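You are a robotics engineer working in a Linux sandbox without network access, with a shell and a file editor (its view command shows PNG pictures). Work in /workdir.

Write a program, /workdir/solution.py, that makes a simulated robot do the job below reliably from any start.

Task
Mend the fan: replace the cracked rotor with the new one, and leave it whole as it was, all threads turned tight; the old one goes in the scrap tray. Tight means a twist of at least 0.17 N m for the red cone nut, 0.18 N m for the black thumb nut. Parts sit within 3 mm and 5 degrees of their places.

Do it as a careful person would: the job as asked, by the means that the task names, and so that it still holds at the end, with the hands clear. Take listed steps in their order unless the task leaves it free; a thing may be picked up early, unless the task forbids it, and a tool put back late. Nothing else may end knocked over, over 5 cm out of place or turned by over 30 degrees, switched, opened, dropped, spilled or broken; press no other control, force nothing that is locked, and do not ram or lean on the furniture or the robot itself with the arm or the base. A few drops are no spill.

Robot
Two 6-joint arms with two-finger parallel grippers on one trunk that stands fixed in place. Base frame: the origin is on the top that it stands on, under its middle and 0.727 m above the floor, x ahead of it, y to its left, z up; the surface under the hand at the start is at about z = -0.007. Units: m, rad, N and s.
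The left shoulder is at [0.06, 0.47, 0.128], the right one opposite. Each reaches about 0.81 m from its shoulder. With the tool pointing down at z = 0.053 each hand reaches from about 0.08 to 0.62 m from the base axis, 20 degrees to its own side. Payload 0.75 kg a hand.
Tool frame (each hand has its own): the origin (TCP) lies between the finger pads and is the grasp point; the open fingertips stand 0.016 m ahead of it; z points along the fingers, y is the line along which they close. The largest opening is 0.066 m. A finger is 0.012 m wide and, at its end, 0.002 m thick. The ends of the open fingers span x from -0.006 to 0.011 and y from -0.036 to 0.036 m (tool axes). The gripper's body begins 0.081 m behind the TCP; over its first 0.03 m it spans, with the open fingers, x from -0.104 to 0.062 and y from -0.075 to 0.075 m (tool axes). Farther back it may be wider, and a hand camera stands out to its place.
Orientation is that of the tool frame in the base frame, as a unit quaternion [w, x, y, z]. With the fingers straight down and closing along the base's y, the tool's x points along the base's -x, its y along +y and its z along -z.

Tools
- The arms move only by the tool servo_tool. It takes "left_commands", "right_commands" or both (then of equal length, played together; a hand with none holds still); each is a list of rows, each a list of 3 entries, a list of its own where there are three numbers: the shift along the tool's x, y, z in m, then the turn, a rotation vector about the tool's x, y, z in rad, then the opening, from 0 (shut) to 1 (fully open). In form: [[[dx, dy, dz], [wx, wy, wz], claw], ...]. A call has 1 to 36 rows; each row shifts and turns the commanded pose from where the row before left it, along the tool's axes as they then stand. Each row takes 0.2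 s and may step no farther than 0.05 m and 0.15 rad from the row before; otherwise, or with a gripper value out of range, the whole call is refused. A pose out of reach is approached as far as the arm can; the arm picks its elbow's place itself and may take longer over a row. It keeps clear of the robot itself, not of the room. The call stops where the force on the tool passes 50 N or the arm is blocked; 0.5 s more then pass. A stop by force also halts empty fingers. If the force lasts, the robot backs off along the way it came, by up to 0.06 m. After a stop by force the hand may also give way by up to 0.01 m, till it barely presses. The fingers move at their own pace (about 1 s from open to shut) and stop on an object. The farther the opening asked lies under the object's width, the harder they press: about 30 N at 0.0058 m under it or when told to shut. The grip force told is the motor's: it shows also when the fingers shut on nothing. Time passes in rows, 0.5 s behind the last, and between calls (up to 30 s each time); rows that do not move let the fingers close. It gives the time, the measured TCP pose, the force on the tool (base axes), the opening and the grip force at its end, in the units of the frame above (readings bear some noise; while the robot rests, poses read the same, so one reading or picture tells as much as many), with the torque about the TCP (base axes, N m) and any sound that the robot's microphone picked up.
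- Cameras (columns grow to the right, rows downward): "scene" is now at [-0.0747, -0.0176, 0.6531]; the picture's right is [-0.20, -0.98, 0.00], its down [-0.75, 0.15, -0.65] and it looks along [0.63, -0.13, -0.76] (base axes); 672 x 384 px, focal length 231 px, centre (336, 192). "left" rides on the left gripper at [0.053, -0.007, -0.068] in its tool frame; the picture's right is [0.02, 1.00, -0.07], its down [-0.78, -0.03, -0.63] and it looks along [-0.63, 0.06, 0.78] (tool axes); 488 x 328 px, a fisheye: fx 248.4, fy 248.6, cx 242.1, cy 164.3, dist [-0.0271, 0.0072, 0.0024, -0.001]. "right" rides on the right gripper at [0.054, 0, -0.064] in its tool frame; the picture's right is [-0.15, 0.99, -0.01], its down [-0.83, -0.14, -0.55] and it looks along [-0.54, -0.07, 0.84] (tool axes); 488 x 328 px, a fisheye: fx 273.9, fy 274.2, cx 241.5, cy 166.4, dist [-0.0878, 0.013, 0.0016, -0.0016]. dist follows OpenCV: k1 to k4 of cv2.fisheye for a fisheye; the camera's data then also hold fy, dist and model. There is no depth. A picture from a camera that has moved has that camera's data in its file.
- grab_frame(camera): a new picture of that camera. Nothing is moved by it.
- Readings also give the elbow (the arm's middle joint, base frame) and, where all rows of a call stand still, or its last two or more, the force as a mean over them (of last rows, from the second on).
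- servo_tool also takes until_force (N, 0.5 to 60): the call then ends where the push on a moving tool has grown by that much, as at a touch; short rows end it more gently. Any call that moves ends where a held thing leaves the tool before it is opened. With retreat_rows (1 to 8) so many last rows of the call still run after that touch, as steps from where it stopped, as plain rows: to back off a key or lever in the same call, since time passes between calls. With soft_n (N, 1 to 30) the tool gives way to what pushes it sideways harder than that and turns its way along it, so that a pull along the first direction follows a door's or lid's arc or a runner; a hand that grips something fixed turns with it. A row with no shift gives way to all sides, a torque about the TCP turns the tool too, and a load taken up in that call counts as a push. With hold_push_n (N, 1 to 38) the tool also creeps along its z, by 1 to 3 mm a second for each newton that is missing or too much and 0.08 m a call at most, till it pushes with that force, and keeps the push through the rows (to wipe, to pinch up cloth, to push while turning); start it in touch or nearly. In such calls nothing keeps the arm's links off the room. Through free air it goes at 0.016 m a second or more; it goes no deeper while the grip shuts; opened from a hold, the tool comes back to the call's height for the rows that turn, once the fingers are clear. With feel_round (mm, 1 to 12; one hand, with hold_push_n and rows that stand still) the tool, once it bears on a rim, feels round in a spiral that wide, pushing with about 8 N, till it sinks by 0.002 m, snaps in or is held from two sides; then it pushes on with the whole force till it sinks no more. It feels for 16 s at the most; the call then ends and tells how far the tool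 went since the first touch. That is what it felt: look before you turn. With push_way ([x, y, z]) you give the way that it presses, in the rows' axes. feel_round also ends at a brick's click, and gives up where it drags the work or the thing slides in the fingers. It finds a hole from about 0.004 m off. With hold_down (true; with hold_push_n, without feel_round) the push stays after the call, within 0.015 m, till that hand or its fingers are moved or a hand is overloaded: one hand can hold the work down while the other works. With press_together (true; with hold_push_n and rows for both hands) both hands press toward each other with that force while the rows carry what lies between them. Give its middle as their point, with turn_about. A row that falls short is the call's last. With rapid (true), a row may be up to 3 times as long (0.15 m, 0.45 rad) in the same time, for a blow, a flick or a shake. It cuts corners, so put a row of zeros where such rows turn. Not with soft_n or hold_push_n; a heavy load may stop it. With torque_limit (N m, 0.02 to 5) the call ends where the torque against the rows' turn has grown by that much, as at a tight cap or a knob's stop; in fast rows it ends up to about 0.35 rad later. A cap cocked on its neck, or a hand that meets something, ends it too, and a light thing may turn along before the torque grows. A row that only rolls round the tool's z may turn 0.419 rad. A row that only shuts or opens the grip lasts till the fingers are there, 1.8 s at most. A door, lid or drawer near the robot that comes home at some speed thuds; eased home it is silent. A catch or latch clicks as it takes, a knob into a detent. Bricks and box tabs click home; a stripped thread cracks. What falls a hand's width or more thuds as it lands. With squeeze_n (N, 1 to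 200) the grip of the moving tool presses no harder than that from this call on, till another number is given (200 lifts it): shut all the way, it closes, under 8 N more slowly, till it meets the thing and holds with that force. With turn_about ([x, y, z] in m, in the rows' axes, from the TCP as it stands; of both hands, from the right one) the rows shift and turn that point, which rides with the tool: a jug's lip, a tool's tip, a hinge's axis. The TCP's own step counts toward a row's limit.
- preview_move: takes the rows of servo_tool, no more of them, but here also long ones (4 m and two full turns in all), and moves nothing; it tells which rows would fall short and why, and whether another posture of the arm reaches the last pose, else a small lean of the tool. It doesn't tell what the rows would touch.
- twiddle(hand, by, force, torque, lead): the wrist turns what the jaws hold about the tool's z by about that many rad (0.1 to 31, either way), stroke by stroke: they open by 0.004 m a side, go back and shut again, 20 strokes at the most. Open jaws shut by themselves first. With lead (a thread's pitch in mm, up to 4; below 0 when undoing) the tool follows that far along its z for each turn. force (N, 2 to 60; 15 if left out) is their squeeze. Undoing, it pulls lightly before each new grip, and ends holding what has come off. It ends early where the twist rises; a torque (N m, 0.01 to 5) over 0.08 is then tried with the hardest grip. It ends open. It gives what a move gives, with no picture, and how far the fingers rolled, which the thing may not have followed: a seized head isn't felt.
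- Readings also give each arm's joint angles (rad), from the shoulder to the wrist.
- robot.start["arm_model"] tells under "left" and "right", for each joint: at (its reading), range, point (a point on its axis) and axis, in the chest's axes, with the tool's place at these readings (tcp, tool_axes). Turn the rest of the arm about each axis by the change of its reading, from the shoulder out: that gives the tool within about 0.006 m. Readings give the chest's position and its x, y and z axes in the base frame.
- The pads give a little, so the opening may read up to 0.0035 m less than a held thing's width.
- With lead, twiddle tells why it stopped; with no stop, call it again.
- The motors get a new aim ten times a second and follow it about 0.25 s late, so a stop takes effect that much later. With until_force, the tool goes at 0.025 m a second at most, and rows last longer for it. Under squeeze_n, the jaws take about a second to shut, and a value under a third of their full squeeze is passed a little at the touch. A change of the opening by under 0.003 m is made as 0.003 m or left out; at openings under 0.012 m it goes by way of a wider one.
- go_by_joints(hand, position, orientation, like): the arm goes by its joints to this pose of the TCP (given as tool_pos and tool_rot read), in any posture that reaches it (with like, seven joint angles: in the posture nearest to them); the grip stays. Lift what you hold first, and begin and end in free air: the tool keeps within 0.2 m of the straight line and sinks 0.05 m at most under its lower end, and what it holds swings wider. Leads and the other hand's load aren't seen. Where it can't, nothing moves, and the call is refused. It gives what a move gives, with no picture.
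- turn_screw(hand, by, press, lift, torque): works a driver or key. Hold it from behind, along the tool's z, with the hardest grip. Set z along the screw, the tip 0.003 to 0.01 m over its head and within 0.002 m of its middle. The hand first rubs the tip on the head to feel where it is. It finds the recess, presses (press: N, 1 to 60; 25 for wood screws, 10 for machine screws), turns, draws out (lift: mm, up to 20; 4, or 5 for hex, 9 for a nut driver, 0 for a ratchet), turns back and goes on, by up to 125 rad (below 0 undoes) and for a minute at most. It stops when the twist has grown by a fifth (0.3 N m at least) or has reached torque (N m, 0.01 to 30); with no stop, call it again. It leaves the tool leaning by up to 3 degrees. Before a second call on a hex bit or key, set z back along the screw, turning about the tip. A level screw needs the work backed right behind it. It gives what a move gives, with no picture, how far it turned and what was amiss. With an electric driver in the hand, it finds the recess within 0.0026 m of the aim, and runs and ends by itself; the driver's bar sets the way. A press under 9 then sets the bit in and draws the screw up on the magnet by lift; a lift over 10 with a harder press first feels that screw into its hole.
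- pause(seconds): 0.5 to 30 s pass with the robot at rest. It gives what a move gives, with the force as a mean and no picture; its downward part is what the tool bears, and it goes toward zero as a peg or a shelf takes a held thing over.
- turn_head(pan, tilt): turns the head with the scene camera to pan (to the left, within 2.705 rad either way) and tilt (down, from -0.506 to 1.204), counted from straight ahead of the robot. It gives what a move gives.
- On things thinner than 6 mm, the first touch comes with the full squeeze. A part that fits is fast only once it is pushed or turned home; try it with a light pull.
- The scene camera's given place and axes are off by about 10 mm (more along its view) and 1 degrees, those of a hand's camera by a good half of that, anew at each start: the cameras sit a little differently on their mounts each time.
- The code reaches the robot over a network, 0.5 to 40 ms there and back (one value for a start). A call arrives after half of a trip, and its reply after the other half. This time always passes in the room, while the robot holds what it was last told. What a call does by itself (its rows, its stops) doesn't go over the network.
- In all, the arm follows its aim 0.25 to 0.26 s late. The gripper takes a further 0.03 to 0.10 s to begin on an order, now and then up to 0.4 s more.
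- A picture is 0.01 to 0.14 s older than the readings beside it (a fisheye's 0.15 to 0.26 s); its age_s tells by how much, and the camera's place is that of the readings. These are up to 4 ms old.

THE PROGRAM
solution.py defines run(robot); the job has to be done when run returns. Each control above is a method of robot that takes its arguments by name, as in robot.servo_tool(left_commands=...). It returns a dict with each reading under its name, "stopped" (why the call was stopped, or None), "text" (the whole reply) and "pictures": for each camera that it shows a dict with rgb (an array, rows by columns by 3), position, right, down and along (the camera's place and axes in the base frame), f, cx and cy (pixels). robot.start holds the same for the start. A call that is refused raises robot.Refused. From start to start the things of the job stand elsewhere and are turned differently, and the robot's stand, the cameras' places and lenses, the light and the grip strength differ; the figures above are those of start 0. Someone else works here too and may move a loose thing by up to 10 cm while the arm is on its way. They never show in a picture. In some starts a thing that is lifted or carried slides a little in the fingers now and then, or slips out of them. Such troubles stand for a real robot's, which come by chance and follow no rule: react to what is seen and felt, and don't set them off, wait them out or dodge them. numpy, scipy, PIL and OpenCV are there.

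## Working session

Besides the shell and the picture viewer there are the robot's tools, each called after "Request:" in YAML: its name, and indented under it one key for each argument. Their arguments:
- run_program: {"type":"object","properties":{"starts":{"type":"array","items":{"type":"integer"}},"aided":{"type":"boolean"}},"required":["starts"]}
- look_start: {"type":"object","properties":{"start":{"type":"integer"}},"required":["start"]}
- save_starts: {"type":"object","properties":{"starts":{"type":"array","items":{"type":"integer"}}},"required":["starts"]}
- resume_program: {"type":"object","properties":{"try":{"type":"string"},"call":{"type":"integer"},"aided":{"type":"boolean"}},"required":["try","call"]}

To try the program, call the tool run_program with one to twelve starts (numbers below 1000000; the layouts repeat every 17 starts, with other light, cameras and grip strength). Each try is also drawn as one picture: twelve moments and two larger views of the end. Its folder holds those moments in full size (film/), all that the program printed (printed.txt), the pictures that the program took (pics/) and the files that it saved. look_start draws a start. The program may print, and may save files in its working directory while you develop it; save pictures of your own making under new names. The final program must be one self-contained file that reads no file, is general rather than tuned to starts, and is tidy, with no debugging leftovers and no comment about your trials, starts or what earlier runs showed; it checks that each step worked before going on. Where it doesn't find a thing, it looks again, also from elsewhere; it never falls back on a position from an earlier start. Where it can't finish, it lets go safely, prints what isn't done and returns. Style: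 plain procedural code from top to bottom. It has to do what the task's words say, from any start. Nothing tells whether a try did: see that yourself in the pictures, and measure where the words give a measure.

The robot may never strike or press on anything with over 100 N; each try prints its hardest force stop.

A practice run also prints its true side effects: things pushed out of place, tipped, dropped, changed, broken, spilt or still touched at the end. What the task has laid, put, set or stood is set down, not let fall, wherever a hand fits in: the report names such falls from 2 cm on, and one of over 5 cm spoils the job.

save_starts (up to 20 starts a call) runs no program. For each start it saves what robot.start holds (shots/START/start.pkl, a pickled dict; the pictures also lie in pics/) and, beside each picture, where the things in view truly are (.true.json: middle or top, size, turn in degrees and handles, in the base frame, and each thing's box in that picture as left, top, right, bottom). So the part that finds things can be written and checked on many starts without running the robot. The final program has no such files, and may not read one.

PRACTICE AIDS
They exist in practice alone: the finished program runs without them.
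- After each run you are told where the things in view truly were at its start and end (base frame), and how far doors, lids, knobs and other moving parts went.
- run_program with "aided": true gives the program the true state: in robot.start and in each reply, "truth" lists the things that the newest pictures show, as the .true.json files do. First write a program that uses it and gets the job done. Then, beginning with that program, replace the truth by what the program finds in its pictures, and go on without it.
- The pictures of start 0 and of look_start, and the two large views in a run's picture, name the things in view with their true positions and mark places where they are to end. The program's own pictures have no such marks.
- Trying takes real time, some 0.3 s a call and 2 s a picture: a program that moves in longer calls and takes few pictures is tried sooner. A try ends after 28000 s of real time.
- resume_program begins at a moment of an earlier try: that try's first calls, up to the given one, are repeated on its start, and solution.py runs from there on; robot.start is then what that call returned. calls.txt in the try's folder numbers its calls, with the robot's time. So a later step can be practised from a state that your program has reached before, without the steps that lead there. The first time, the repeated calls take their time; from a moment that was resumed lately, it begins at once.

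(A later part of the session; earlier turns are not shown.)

Request:
run_program:
  starts: [64,65,66,67,68,69,70,71,72,73,74,75]
  aided: false

```text
start 64: the program ran to its end; ended at 1142 s after 671 calls; force stops 0; side effects: none; picture: runs/048_start64/film.png
truly, at the start (base frame, m): exhaust fan frame middle [0.341, 0.023, 0.044], turned -102.0 degrees; new rotor middle [0.256, -0.15, 0.011], turned -105.0 degrees; wire guard middle [0.341, 0.023, 0.093], turned -102.0 degrees; red cone nut middle [0.341, 0.023, 0.07], turned -102.0 degrees; black thumb nut middle [0.281, 0.118, 0.085], turned -102.0 degrees; black thumb nut middle [0.402, -0.072, 0.085], turned -102.0 degrees; cracked rotor middle [0.341, 0.02, 0.045], turned -102.0 degrees; scrap tray top [0.365, -0.302, 0.003], turned -49.0 degrees; fan repair board middle [0.298, 0.012, -0.006], turned -93.0 degrees; scrap tray middle [0.365, -0.302, 0.01], turned 131.0 degrees; exhaust fan leaflet middle [0.579, 0.053, 0.115], turned -93.0 degrees
truly, at the end (base frame, m): exhaust fan frame middle [0.343, 0.026, 0.044], turned -104.0 degrees; new rotor middle [0.341, 0.027, 0.045], turned 159.0 degrees; wire guard middle [0.342, 0.026, 0.093], turned -104.0 degrees; red cone nut middle [0.343, 0.026, 0.07], turned -12.0 degrees; black thumb nut middle [0.285, 0.122, 0.085], turned -5.0 degrees; black thumb nut middle [0.401, -0.07, 0.085], turned 29.0 degrees; cracked rotor middle [0.369, -0.304, 0.016], turned -31.0 degrees; scrap tray top [0.366, -0.302, 0.003], turned -49.0 degrees; scrap tray middle [0.366, -0.302, 0.01], turned 131.0 degrees; fan repair board middle [0.298, 0.012, -0.006], turned -93.0 degrees
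The cone nut is tight, at 0.36 N m.
The far thumb nut is tight, at 0.32 N m.
The near thumb nut is tight, at 0.34 N m.
The fan has its new rotor, its nuts are tight, and the old rotor is in the scrap tray.

start 65: the program ran to its end; ended at 1150 s after 691 calls; force stops 0; side effects: none; picture: runs/048_start65/film.png
truly, at the start (base frame, m): exhaust fan frame middle [0.354, 0.147, 0.052], turned -33.0 degrees; new rotor middle [0.176, -0.105, 0.019], turned -169.0 degrees; wire guard middle [0.354, 0.147, 0.101], turned -33.0 degrees; red cone nut middle [0.354, 0.147, 0.078], turned -33.0 degrees; black thumb nut middle [0.244, 0.125, 0.092], turned -33.0 degrees; black thumb nut middle [0.464, 0.17, 0.092], turned -33.0 degrees; cracked rotor middle [0.356, 0.146, 0.053], turned -33.0 degrees; scrap tray top [0.357, -0.267, 0.011], turned -22.0 degrees; fan repair board middle [0.318, 0.051, 0.002], turned -94.0 degrees; scrap tray middle [0.357, -0.267, 0.018], turned 158.0 degrees; exhaust fan leaflet middle [0.599, 0.051, 0.129], turned -92.0 degrees
truly, at the end (base frame, m): exhaust fan frame middle [0.353, 0.147, 0.052], turned -35.0 degrees; new rotor middle [0.35, 0.147, 0.053], turned 151.0 degrees; wire guard middle [0.353, 0.147, 0.101], turned -35.0 degrees; red cone nut middle [0.353, 0.147, 0.078], turned -106.0 degrees; black thumb nut middle [0.243, 0.127, 0.092], turned -83.0 degrees; black thumb nut middle [0.463, 0.166, 0.092], turned -91.0 degrees; cracked rotor middle [0.362, -0.266, 0.024], turned -22.0 degrees; scrap tray top [0.358, -0.267, 0.011], turned -22.0 degrees; scrap tray middle [0.358, -0.267, 0.018], turned 158.0 degrees; fan repair board middle [0.319, 0.051, 0.002], turned -94.0 degrees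; small teal t-shirt middle [0.111, -0.69, 0.033], its own corners (two of the hem, then the upper outer ends) [[0.037, -0.683, 0.0], [0.103, -0.682, 0.0], [0.161, -0.781, -0.001], [0.058, -0.603, -0.001]], the middle of its top edge [0.201, -0.714, 0.0], 21% lying open
The cone nut is tight, at 0.31 N m.
The far thumb nut is tight, at 0.31 N m.
The near thumb nut is tight, at 0.34 N m.
The fan has its new rotor, its nuts are tight, and the old rotor is in the scrap tray.

start 66: the program ran to its end; ended at 1189 s after 685 calls; force stops 0; side effects: none; picture: runs/048_start66/film.png
truly, at the start (base frame, m): exhaust fan frame middle [0.301, 0.127, 0.051], turned -143.0 degrees; new rotor middle [0.235, -0.123, 0.018], turned -22.0 degrees; wire guard middle [0.301, 0.127, 0.101], turned -143.0 degrees; red cone nut middle [0.301, 0.127, 0.078], turned -143.0 degrees; black thumb nut middle [0.317, 0.24, 0.092], turned -143.0 degrees; black thumb nut middle [0.285, 0.014, 0.092], turned -143.0 degrees; cracked rotor middle [0.299, 0.125, 0.052], turned -143.0 degrees; scrap tray top [0.383, -0.259, 0.009], turned 90.0 degrees; fan repair board middle [0.328, 0.014, 0.001], turned -90.0 degrees; scrap tray middle [0.383, -0.259, 0.017], turned -90.0 degrees; exhaust fan leaflet middle [0.6, 0.038, 0.128], turned -89.0 degrees
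truly, at the end (base frame, m): exhaust fan frame middle [0.301, 0.123, 0.051], turned -144.0 degrees; new rotor middle [0.301, 0.126, 0.052], turned 81.0 degrees; wire guard middle [0.302, 0.123, 0.101], turned -144.0 degrees; red cone nut middle [0.301, 0.123, 0.078], turned -52.0 degrees; black thumb nut middle [0.319, 0.235, 0.092], turned -68.0 degrees; black thumb nut middle [0.283, 0.01, 0.092], turned -71.0 degrees; cracked rotor middle [0.383, -0.256, 0.022], turned 144.0 degrees; scrap tray top [0.385, -0.258, 0.009], turned 90.0 degrees; scrap tray middle [0.385, -0.258, 0.017], turned -90.0 degrees; fan repair board middle [0.33, 0.014, 0.001], turned -90.0 degrees; small teal t-shirt middle [0.169, -0.748, 0.031], its own corners (two of the hem, then the upper outer ends) [[0.094, -0.747, -0.002], [0.159, -0.741, -0.002], [0.226, -0.835, -0.003], [0.109, -0.665, -0.003]], the middle of its top edge [0.26, -0.765, -0.002], 21% lying open
The cone nut is tight, at 0.36 N m.
The far thumb nut is tight, at 0.34 N m.
The near thumb nut is tight, at 0.36 N m.
The fan has its new rotor, its nuts are tight, and the old rotor is in the scrap tray.

start 67: the program ran to its end; ended at 1117 s after 664 calls; force stops 0; side effects: none; picture: runs/048_start67/film.png
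truly, at the start (base frame, m): exhaust fan frame middle [0.283, 0.143, 0.044], turned -73.0 degrees; new rotor middle [0.257, -0.086, 0.015], turned 96.0 degrees; wire guard middle [0.283, 0.143, 0.089], turned -73.0 degrees; red cone nut middle [0.283, 0.143, 0.068], turned -73.0 degrees; black thumb nut middle [0.193, 0.191, 0.081], turned -73.0 degrees; black thumb nut middle [0.373, 0.094, 0.081], turned -73.0 degrees; cracked rotor middle [0.284, 0.14, 0.046], turned -73.0 degrees; scrap tray top [0.358, -0.317, 0.007], turned -94.0 degrees; fan repair board middle [0.304, -0.002, -0.001], turned -90.0 degrees; exhaust fan leaflet middle [0.581, 0.152, 0.12], turned -91.0 degrees; scrap tray middle [0.358, -0.317, 0.014], turned 86.0 degrees
truly, at the end (base frame, m): exhaust fan frame middle [0.283, 0.145, 0.044], turned -73.0 degrees; new rotor middle [0.285, 0.148, 0.046], turned 40.0 degrees; wire guard middle [0.283, 0.145, 0.089], turned -73.0 degrees; red cone nut middle [0.283, 0.145, 0.068], turned 173.0 degrees; black thumb nut middle [0.193, 0.194, 0.081], turned -163.0 degrees; black thumb nut middle [0.373, 0.097, 0.081], turned -157.0 degrees; cracked rotor middle [0.359, -0.319, 0.019], turned -75.0 degrees; scrap tray top [0.359, -0.317, 0.007], turned -94.0 degrees; scrap tray middle [0.359, -0.317, 0.014], turned 86.0 degrees; exhaust fan leaflet middle [0.581, 0.152, 0.12], turned -91.0 degrees; fan repair board middle [0.305, -0.002, -0.001], turned -90.0 degrees; small teal t-shirt middle [0.122, -0.704, 0.029], its own corners (two of the hem, then the upper outer ends) [[0.048, -0.698, -0.004], [0.113, -0.696, -0.004], [0.173, -0.794, -0.004], [0.067, -0.617, -0.004]], the middle of its top edge [0.212, -0.727, -0.004], 21% lying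 open
The cone nut is tight, at 0.30 N m.
The far thumb nut is tight, at 0.36 N m.
The near thumb nut is tight, at 0.31 N m.
The fan has its new rotor, its nuts are tight, and the old rotor is in the scrap tray.

start 68: the program ran to its end; ended at 1167 s after 688 calls; force stops 0; side effects: none; picture: runs/048_start68/film.png
truly, at the start (base frame, m): exhaust fan frame middle [0.306, 0.158, 0.043], turned -99.0 degrees; new rotor middle [0.219, -0.091, 0.013], turned -8.0 degrees; wire guard middle [0.306, 0.158, 0.087], turned -99.0 degrees; red cone nut middle [0.306, 0.158, 0.066], turned -99.0 degrees; black thumb nut middle [0.246, 0.24, 0.079], turned -99.0 degrees; black thumb nut middle [0.366, 0.076, 0.079], turned -99.0 degrees; cracked rotor middle [0.306, 0.155, 0.044], turned -99.0 degrees; scrap tray top [0.377, -0.228, 0.006], turned 101.0 degrees; scrap tray middle [0.377, -0.228, 0.012], turned -79.0 degrees; small teal t-shirt middle [0.169, -0.692, 0.028], its own corners (two of the hem, then the upper outer ends) [[0.095, -0.688, -0.005], [0.16, -0.684, -0.005], [0.223, -0.78, -0.006], [0.112, -0.607, -0.006]], the middle of its top edge [0.259, -0.711, -0.005], 21% lying open; exhaust fan leaflet middle [0.596, 0.085, 0.119], turned -88.0 degrees; fan repair board middle [0.325, 0.07, -0.002], turned -89.0 degrees
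truly, at the end (base frame, m): exhaust fan frame middle [0.308, 0.155, 0.043], turned -101.0 degrees; new rotor middle [0.31, 0.153, 0.044], turned -46.0 degrees; wire guard middle [0.307, 0.155, 0.087], turned -101.0 degrees; red cone nut middle [0.308, 0.155, 0.066], turned -121.0 degrees; black thumb nut middle [0.25, 0.239, 0.079], turned -149.0 degrees; black thumb nut middle [0.365, 0.071, 0.079], turned -119.0 degrees; cracked rotor middle [0.379, -0.23, 0.017], turned -61.0 degrees; scrap tray top [0.377, -0.228, 0.006], turned 101.0 degrees; scrap tray middle [0.377, -0.228, 0.012], turned -79.0 degrees; fan repair board middle [0.325, 0.071, -0.002], turned -89.0 degrees; small teal t-shirt middle [0.169, -0.692, 0.028], its own corners (two of the hem, then the upper outer ends) [[0.095, -0.688, -0.005], [0.16, -0.684, -0.005], [0.223, -0.78, -0.006], [0.112, -0.607, -0.006]], the middle of its top edge [0.259, -0.711, -0.005], 21% lying open; exhaust fan leaflet middle [0.596, 0.085, 0.119], turned -88.0 degrees
The cone nut is tight, at 0.30 N m.
The far thumb nut is tight, at 0.31 N m.
The near thumb nut is tight, at 0.31 N m.
The fan has its new rotor, its nuts are tight, and the old rotor is in the scrap tray.

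start 69: the program ran to its end; ended at 1223 s after 743 calls; force stops 0; side effects: none; picture: runs/048_start69/film.png
truly, at the start (base frame, m): exhaust fan frame middle [0.398, 0.093, 0.045], turned -125.0 degrees; new rotor middle [0.222, -0.134, 0.014], turned 89.0 degrees; wire guard middle [0.398, 0.093, 0.091], turned -125.0 degrees; red cone nut middle [0.398, 0.093, 0.069], turned -125.0 degrees; black thumb nut middle [0.38, 0.196, 0.083], turned -125.0 degrees; black thumb nut middle [0.416, -0.01, 0.083], turned -125.0 degrees; cracked rotor middle [0.396, 0.091, 0.046], turned -125.0 degrees; scrap tray top [0.381, -0.276, 0.006], turned 84.0 degrees; fan repair board middle [0.341, 0.044, -0.002], turned -93.0 degrees; scrap tray middle [0.381, -0.276, 0.013], turned -96.0 degrees; exhaust fan leaflet middle [0.633, 0.03, 0.121], turned -93.0 degrees
truly, at the end (base frame, m): exhaust fan frame middle [0.392, 0.089, 0.045], turned -127.0 degrees; new rotor middle [0.39, 0.088, 0.046], turned -165.0 degrees; wire guard middle [0.392, 0.089, 0.091], turned -127.0 degrees; red cone nut middle [0.392, 0.089, 0.069], turned -95.0 degrees; black thumb nut middle [0.376, 0.193, 0.083], turned -94.0 degrees; black thumb nut middle [0.407, -0.015, 0.083], turned -104.0 degrees; cracked rotor middle [0.378, -0.276, 0.018], turned 139.0 degrees; scrap tray top [0.381, -0.278, 0.006], turned 84.0 degrees; scrap tray middle [0.381, -0.278, 0.013], turned -96.0 degrees; fan repair board middle [0.341, 0.042, -0.002], turned -93.0 degrees; small teal t-shirt middle [0.138, -0.688, 0.028], its own corners (two of the hem, then the upper outer ends) [[0.064, -0.68, -0.005], [0.129, -0.68, -0.005], [0.187, -0.779, -0.005], [0.084, -0.601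, -0.005]], the middle of its top edge [0.227, -0.712, -0.005], 21% lying open
The cone nut is tight, at 0.30 N m.
The far thumb nut is tight, at 0.28 N m.
The near thumb nut is tight, at 0.25 N m.
The fan has its new rotor, its nuts are tight, and the old rotor is in the scrap tray.

start 70: the program ran to its end; ended at 1228 s after 764 calls; force stops 0; side effects: none; picture: runs/048_start70/film.png
truly, at the start (base frame, m): exhaust fan frame middle [0.306, 0.044, 0.051], turned -48.0 degrees; new rotor middle [0.187, -0.164, 0.02], turned -65.0 degrees; wire guard middle [0.306, 0.044, 0.099], turned -48.0 degrees; red cone nut middle [0.306, 0.044, 0.077], turned -48.0 degrees; black thumb nut middle [0.197, 0.049, 0.091], turned -48.0 degrees; black thumb nut middle [0.414, 0.038, 0.091], turned -48.0 degrees; cracked rotor middle [0.308, 0.042, 0.053], turned -48.0 degrees; scrap tray top [0.361, -0.328, 0.012], turned -92.0 degrees; fan repair board middle [0.311, -0.002, 0.003], turned -92.0 degrees; scrap tray middle [0.361, -0.328, 0.019], turned 88.0 degrees; exhaust fan leaflet middle [0.591, -0.017, 0.123], turned -93.0 degrees
truly, at the end (base frame, m): exhaust fan frame middle [0.306, 0.042, 0.051], turned -49.0 degrees; new rotor middle [0.307, 0.039, 0.053], turned -82.0 degrees; wire guard middle [0.307, 0.042, 0.099], turned -49.0 degrees; red cone nut middle [0.306, 0.042, 0.077], turned -136.0 degrees; black thumb nut middle [0.197, 0.05, 0.091], turned -144.0 degrees; black thumb nut middle [0.414, 0.035, 0.091], turned -144.0 degrees; cracked rotor middle [0.36, -0.33, 0.024], turned -73.0 degrees; scrap tray top [0.362, -0.328, 0.012], turned -92.0 degrees; scrap tray middle [0.362, -0.328, 0.019], turned 88.0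 degrees; fan repair board middle [0.311, -0.002, 0.003], turned -92.0 degrees
The cone nut is tight, at 0.27 N m.
The far thumb nut is tight, at 0.28 N m.
The near thumb nut is tight, at 0.27 N m.
The fan has its new rotor, its nuts are tight, and the old rotor is in the scrap tray.

start 71: the program ran to its end; ended at 1116 s after 662 calls; force stops 0; side effects: none; picture: runs/048_start71/film.png
truly, at the start (base frame, m): exhaust fan frame middle [0.348, 0.062, 0.043], turned -92.0 degrees; new rotor middle [0.183, -0.158, 0.01], turned -153.0 degrees; wire guard middle [0.348, 0.062, 0.092], turned -92.0 degrees; red cone nut middle [0.348, 0.062, 0.069], turned -92.0 degrees; black thumb nut middle [0.273, 0.143, 0.083], turned -92.0 degrees; black thumb nut middle [0.424, -0.018, 0.083], turned -92.0 degrees; cracked rotor middle [0.349, 0.06, 0.045], turned -92.0 degrees; scrap tray top [0.396, -0.248, 0.003], turned -97.0 degrees; fan repair board middle [0.364, 0.051, -0.005], turned -96.0 degrees; scrap tray middle [0.396, -0.248, 0.011], turned 83.0 degrees; exhaust fan leaflet middle [0.641, 0.032, 0.114], turned -98.0 degrees
truly, at the end (base frame, m): exhaust fan frame middle [0.349, 0.063, 0.043], turned -95.0 degrees; new rotor middle [0.346, 0.064, 0.045], turned 158.0 degrees; wire guard middle [0.349, 0.064, 0.092], turned -95.0 degrees; red cone nut middle [0.349, 0.063, 0.069], turned -98.0 degrees; black thumb nut middle [0.279, 0.147, 0.083], turned -93.0 degrees; black thumb nut middle [0.42, -0.021, 0.083], turned -97.0 degrees; cracked rotor middle [0.397, -0.25, 0.016], turned -78.0 degrees; scrap tray top [0.398, -0.247, 0.003], turned -97.0 degrees; scrap tray middle [0.398, -0.247, 0.011], turned 83.0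 degrees; fan repair board middle [0.365, 0.052, -0.005], turned -96.0 degrees; small teal t-shirt middle [0.092, -0.713, 0.025], its own corners (two of the hem, then the upper outer ends) [[0.019, -0.701, -0.008], [0.084, -0.705, -0.008], [0.136, -0.808, -0.008], [0.045, -0.623, -0.008]], the middle of its top edge [0.18, -0.743, -0.008], 21% lying open
The cone nut is tight, at 0.45 N m.
The far thumb nut is tight, at 0.30 N m.
The near thumb nut is tight, at 0.33 N m.
The fan has its new rotor, its nuts are tight, and the old rotor is in the scrap tray.

start 72: the program ran to its end; ended at 1211 s after 724 calls; force stops 0; side effects: none; picture: runs/048_start72/film.png
truly, at the start (base frame, m): exhaust fan frame middle [0.239, 0.103, 0.047], turned -41.0 degrees; new rotor middle [0.286, -0.117, 0.016], turned -29.0 degrees; wire guard middle [0.239, 0.103, 0.094], turned -41.0 degrees; red cone nut middle [0.239, 0.103, 0.072], turned -41.0 degrees; black thumb nut middle [0.132, 0.097, 0.086], turned -41.0 degrees; black thumb nut middle [0.346, 0.11, 0.086], turned -41.0 degrees; cracked rotor middle [0.241, 0.102, 0.048], turned -41.0 degrees; scrap tray top [0.366, -0.328, 0.008], turned -84.0 degrees; fan repair board middle [0.276, -0.03, 0.0], turned -84.0 degrees; exhaust fan leaflet middle [0.547, -0.014, 0.119], turned -90.0 degrees; scrap tray middle [0.366, -0.328, 0.015], turned 96.0 degrees
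truly, at the end (base frame, m): exhaust fan frame middle [0.24, 0.103, 0.047], turned -40.0 degrees; new rotor middle [0.24, 0.1, 0.048], turned -99.0 degrees; wire guard middle [0.239, 0.104, 0.094], turned -40.0 degrees; red cone nut middle [0.24, 0.103, 0.072], turned 24.0 degrees; black thumb nut middle [0.133, 0.093, 0.086], turned 19.0 degrees; black thumb nut middle [0.347, 0.113, 0.086], turned 25.0 degrees; cracked rotor middle [0.368, -0.329, 0.02], turned -65.0 degrees; scrap tray top [0.366, -0.328, 0.008], turned -84.0 degrees; scrap tray middle [0.366, -0.328, 0.015], turned 96.0 degrees; fan repair board middle [0.276, -0.03, 0.0], turned -84.0 degrees
The cone nut is tight, at 0.30 N m.
The far thumb nut is tight, at 0.32 N m.
The near thumb nut is tight, at 0.31 N m.
The fan has its new rotor, its nuts are tight, and the old rotor is in the scrap tray.

start 73: the program ran to its end; ended at 1162 s after 665 calls; force stops 0; side effects: none; picture: runs/048_start73/film.png
truly, at the start (base frame, m): exhaust fan frame middle [0.359, 0.03, 0.047], turned -71.0 degrees; new rotor middle [0.235, -0.236, 0.016], turned -9.0 degrees; wire guard middle [0.359, 0.03, 0.093], turned -71.0 degrees; red cone nut middle [0.359, 0.03, 0.071], turned -71.0 degrees; black thumb nut middle [0.266, 0.077, 0.085], turned -71.0 degrees; black thumb nut middle [0.453, -0.017, 0.085], turned -71.0 degrees; cracked rotor middle [0.361, 0.027, 0.048], turned -71.0 degrees; scrap tray top [0.405, -0.339, 0.009], turned 91.0 degrees; fan repair board middle [0.327, -0.045, 0.0], turned -87.0 degrees; scrap tray middle [0.405, -0.339, 0.016], turned -89.0 degrees; exhaust fan leaflet middle [0.607, 0.002, 0.125], turned -85.0 degrees
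truly, at the end (base frame, m): exhaust fan frame middle [0.363, 0.032, 0.047], turned -69.0 degrees; new rotor middle [0.366, 0.031, 0.048], turned -32.0 degrees; wire guard middle [0.363, 0.031, 0.093], turned -69.0 degrees; red cone nut middle [0.363, 0.032, 0.071], turned -54.0 degrees; black thumb nut middle [0.268, 0.075, 0.085], turned -53.0 degrees; black thumb nut middle [0.459, -0.012, 0.085], turned -53.0 degrees; cracked rotor middle [0.409, -0.34, 0.02], turned -70.0 degrees; scrap tray top [0.407, -0.338, 0.009], turned 91.0 degrees; scrap tray middle [0.407, -0.338, 0.016], turned -89.0 degrees; fan repair board middle [0.328, -0.045, 0.0], turned -87.0 degrees
The cone nut is tight, at 0.55 N m.
The far thumb nut is tight, at 0.34 N m.
The near thumb nut is tight, at 0.35 N m.
The fan has its new rotor, its nuts are tight, and the old rotor is in the scrap tray.

start 74: the program ran to its end; ended at 1199 s after 711 calls; force stops 0; side effects: none; picture: runs/048_start74/film.png
truly, at the start (base frame, m): exhaust fan frame middle [0.324, -0.013, 0.048], turned -81.0 degrees; new rotor middle [0.255, -0.237, 0.018], turned -85.0 degrees; wire guard middle [0.324, -0.013, 0.094], turned -81.0 degrees; red cone nut middle [0.324, -0.013, 0.073], turned -81.0 degrees; black thumb nut middle [0.24, 0.049, 0.086], turned -81.0 degrees; black thumb nut middle [0.409, -0.075, 0.086], turned -81.0 degrees; cracked rotor middle [0.325, -0.016, 0.05], turned -81.0 degrees; scrap tray top [0.394, -0.348, 0.01], turned -82.0 degrees; fan repair board middle [0.305, -0.039, 0.002], turned -85.0 degrees; scrap tray middle [0.394, -0.348, 0.017], turned 98.0 degrees; exhaust fan leaflet middle [0.597, -0.025, 0.127], turned -91.0 degrees
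truly, at the end (base frame, m): exhaust fan frame middle [0.325, -0.011, 0.048], turned -78.0 degrees; new rotor middle [0.325, -0.014, 0.05], turned -104.0 degrees; wire guard middle [0.326, -0.011, 0.094], turned -78.0 degrees; red cone nut middle [0.325, -0.011, 0.073], turned -14.0 degrees; black thumb nut middle [0.237, 0.047, 0.086], turned -21.0 degrees; black thumb nut middle [0.413, -0.069, 0.086], turned -60.0 degrees; cracked rotor middle [0.395, -0.35, 0.022], turned -64.0 degrees; scrap tray top [0.395, -0.347, 0.01], turned -82.0 degrees; scrap tray middle [0.395, -0.347, 0.017], turned 98.0 degrees; fan repair board middle [0.306, -0.039, 0.002], turned -85.0 degrees
The cone nut is tight, at 0.33 N m.
The far thumb nut is tight, at 0.32 N m.
The near thumb nut is tight, at 0.30 N m.
The fan has its new rotor, its nuts are tight, and the old rotor is in the scrap tray.

start 75: the program ran to its end; ended at 1095 s after 646 calls; force stops 0; side effects: none; picture: runs/048_start75/film.png
truly, at the start (base frame, m): exhaust fan frame middle [0.318, 0.085, 0.05], turned -93.0 degrees; new rotor middle [0.174, -0.156, 0.018], turned 12.0 degrees; wire guard middle [0.318, 0.085, 0.098], turned -93.0 degrees; red cone nut middle [0.318, 0.085, 0.076], turned -93.0 degrees; black thumb nut middle [0.246, 0.165, 0.089], turned -93.0 degrees; black thumb nut middle [0.39, 0.005, 0.089], turned -93.0 degrees; cracked rotor middle [0.318, 0.083, 0.052], turned -93.0 degrees; scrap tray top [0.369, -0.26, 0.011], turned 10.0 degrees; fan repair board middle [0.33, 0.05, 0.003], turned -91.0 degrees; scrap tray middle [0.369, -0.26, 0.018], turned -170.0 degrees; exhaust fan leaflet middle [0.6, 0.06, 0.131], turned -91.0 degrees
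truly, at the end (base frame, m): exhaust fan frame middle [0.32, 0.087, 0.05], turned -92.0 degrees; new rotor middle [0.322, 0.085, 0.052], turned -47.0 degrees; wire guard middle [0.319, 0.086, 0.098], turned -92.0 degrees; red cone nut middle [0.32, 0.087, 0.076], turned 94.0 degrees; black thumb nut middle [0.246, 0.166, 0.089], turned 98.0 degrees; black thumb nut middle [0.393, 0.009, 0.089], turned 104.0 degrees; cracked rotor middle [0.371, -0.26, 0.023], turned -62.0 degrees; scrap tray top [0.37, -0.259, 0.011], turned 10.0 degrees; scrap tray middle [0.37, -0.259, 0.018], turned -170.0 degrees; fan repair board middle [0.33, 0.051, 0.003], turned -91.0 degrees; small teal t-shirt middle [0.139, -0.709, 0.034], its own corners (two of the hem, then the upper outer ends) [[0.064, -0.704, 0.0], [0.13, -0.701, 0.0], [0.191, -0.798, 0.0], [0.082, -0.623, 0.0]], the middle of its top edge [0.229, -0.73, 0.0], 21% lying open
The cone nut is tight, at 0.42 N m.
The far thumb nut is tight, at 0.30 N m.
The near thumb nut is tight, at 0.30 N m.
The fan has its new rotor, its nuts are tight, and the old rotor is in the scrap tray.
```

```bash
cd /workdir/dev; cmp ../solution.py ../runs/048_start75/solution.py && echo same; grep -n "DBG\|SKIP\|TROUBLE\|CHECK\|truth\|open(" ../solution.py; python3 - <<'E'
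import glob,os,json
for d in sorted(glob.glob('../runs/048_*')):
    calls=[l.split() for l in open(d+'/calls.txt')]
    pics=[os.path.basename(f) for f in sorted(glob.glob(d+'/pics/*.png'))][3:]
    it=iter(pics); out=[]; t0=0; p=''; s=''
    for c in calls:
        t=float(c[1])
        if c[3].startswith('grab'): p=next(it,'???_?'); s+=p[4]
        if c[3].startswith('go_by'):
            s+=(' <%s> '%p[:3]) if t-t0>1.6 else '|'
        t0=t
    print(d[-2:],s)
E
```

```text
same
64 ||llrr||slllll|rrrrrrrr|r|r|llll <113> llllllllll|l|lllllllllll|l|ll|l|lllllllllll|l|l <367> rrr|rr|rrrr|rrr|r|l <443> ll|llllllllll|llll|lll|lll|lll|lllllll|lll|llllllllll|lll <704> lll||
65 ||llrr||slllll|rrrrrrrr|r|r|llll <116> llllllllll|l|lllllllllll|l|ll|l|lllllllllll|l|l <361> rrr|rr|rrrr|rrr||r|l <446> ll|llllllllll|llll|lll|lll|llllllllll|lll|llllllllll|l <723> lll||
66 ||llrr||slllll|rrrrrrrr|r|r|llll <114> llllllllll|l|lllllllllll|l|ll|l|lllllllllll|l|l <362> rrr|rr|rrrr|rrr||r|l <444> ll|llllllllll|llll|lll|lll|lllllllllll|llllll|llllllllll|l <717> lll||
67 ||llrr||slllll|rrrrrrrr|r|r|llll <112> llllllllll|l|lllllllllll|l|ll|l|lllllllllll|l|l <363> rrr|rr|rrrr|rrr|r|l <436> ll|llllllllll|llll|lll|llll|llllllllll|lll|llllllllll|l <694> lll||
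68 ||llrr||slllll|rrrrrrrr|r|r|llll <117> llllllllll|l|lllllllllll|l|ll|l|lllllllllll|l|l <360> rrr|rr|rrrr|rrr|r|l <433> ll|llllllllll|llll|lll|lll|llllllllll|lll|llllllllll|l <721> lll||
69 ||llrr||slllll|rrrrrrrr|r|r|llll <114> llllllllll|l|lllllllllll|l|ll|l|lllllllllll|l|l <371> rrr|rr|rrrr|rrr|r|l <455> ll|lllllllllll|llll|lll|lll|lllllllllll|lll|lllllllllll|l <776> lll||
70 ||llrr||slllll|rrrrrr|llll <083> llllllllll|l|lllllllllll|l|ll|l|lllllllllll|l|l <359> rrr|rr|rrrr|rrr|r|l <434> ll|lll|llllllll|llll|lllllll|lll|lll|llllllll|llll|lll|lllllllll|l <798> lll||
71 ||llrr||slllll|rrrrrr|llll <084> llllllllll|l|lllllllllll|l|ll|l|lllllllllll|l|l <335> rrr|rr|rrrr|rrr|r|l <412> ll|llllllllll|llll|lll|lll|lll|lllllll|llll|llllllllll|l <691> lll||
72 ||llrr||slllll|rrrrrrrr|r|r|llll <119> llllllllll|l|lllllllllll|l|ll|l|lllllllllll|l|l <381> rrr|rr|rrrr|rrr|r|l <458> ll|lllllllllll|llll|lll|lll|lllllllllll|lll|lll|llllllll|l <760> lll||
73 ||llrr||slllll|rrrrrr|llll <082> llllllllll|l|lllllllllll|l|ll|l|lllllllllll|l|l <329> rrr|rr|rrrr|rrr||r|l <410> ll|lllllllllll|llll|lll|lll|lll|llllllll|lll|lll|llllllll|ll <698> lll||
74 ||llrr||slllll|rrrrrrrrrr|r|r|llll <126> llllllllll|l|llllllllllll|l|ll|l|lllllllllll|l|l <377> rrr|rr|rrrr|rrr||r|l <454> ll|lllllllllll|llll|lll|lll|lllllllllll|lll|lll|lllllll|l <740> lll||
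75 ||llrr||slllll|rrrrrr|llll <083> llllllllll|l|lllllllllll|l|ll|l|lllllllllll|l|l <333> rrr|rr|rrrr|rrr|r|l <412> ll|llllllllll|llll|lll|lll|lll|lllllll|lll|llllllllll|l <678> lll||
```

View /workdir/runs/048_start70/film.png

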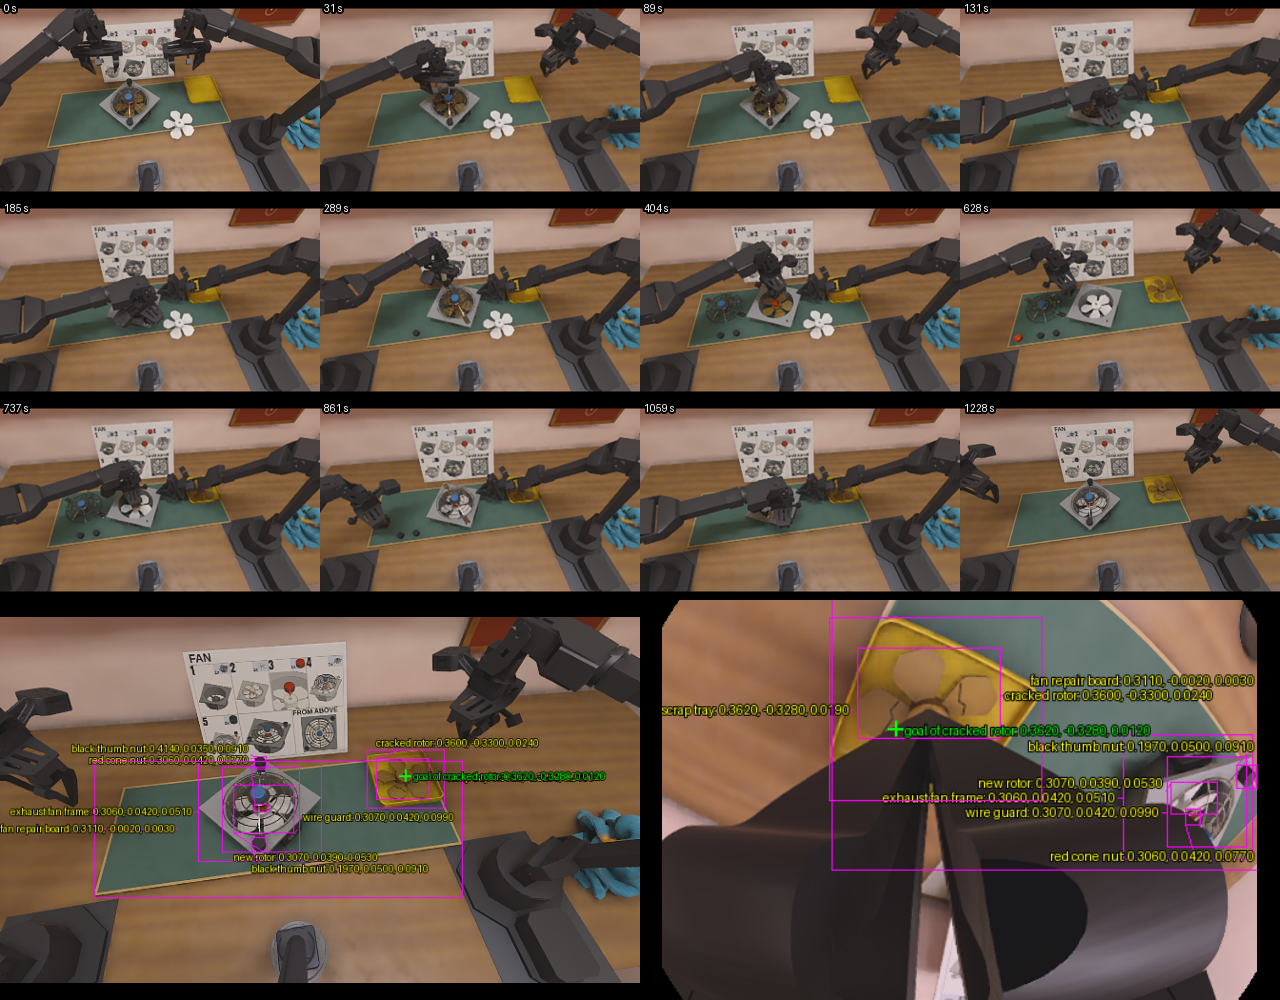

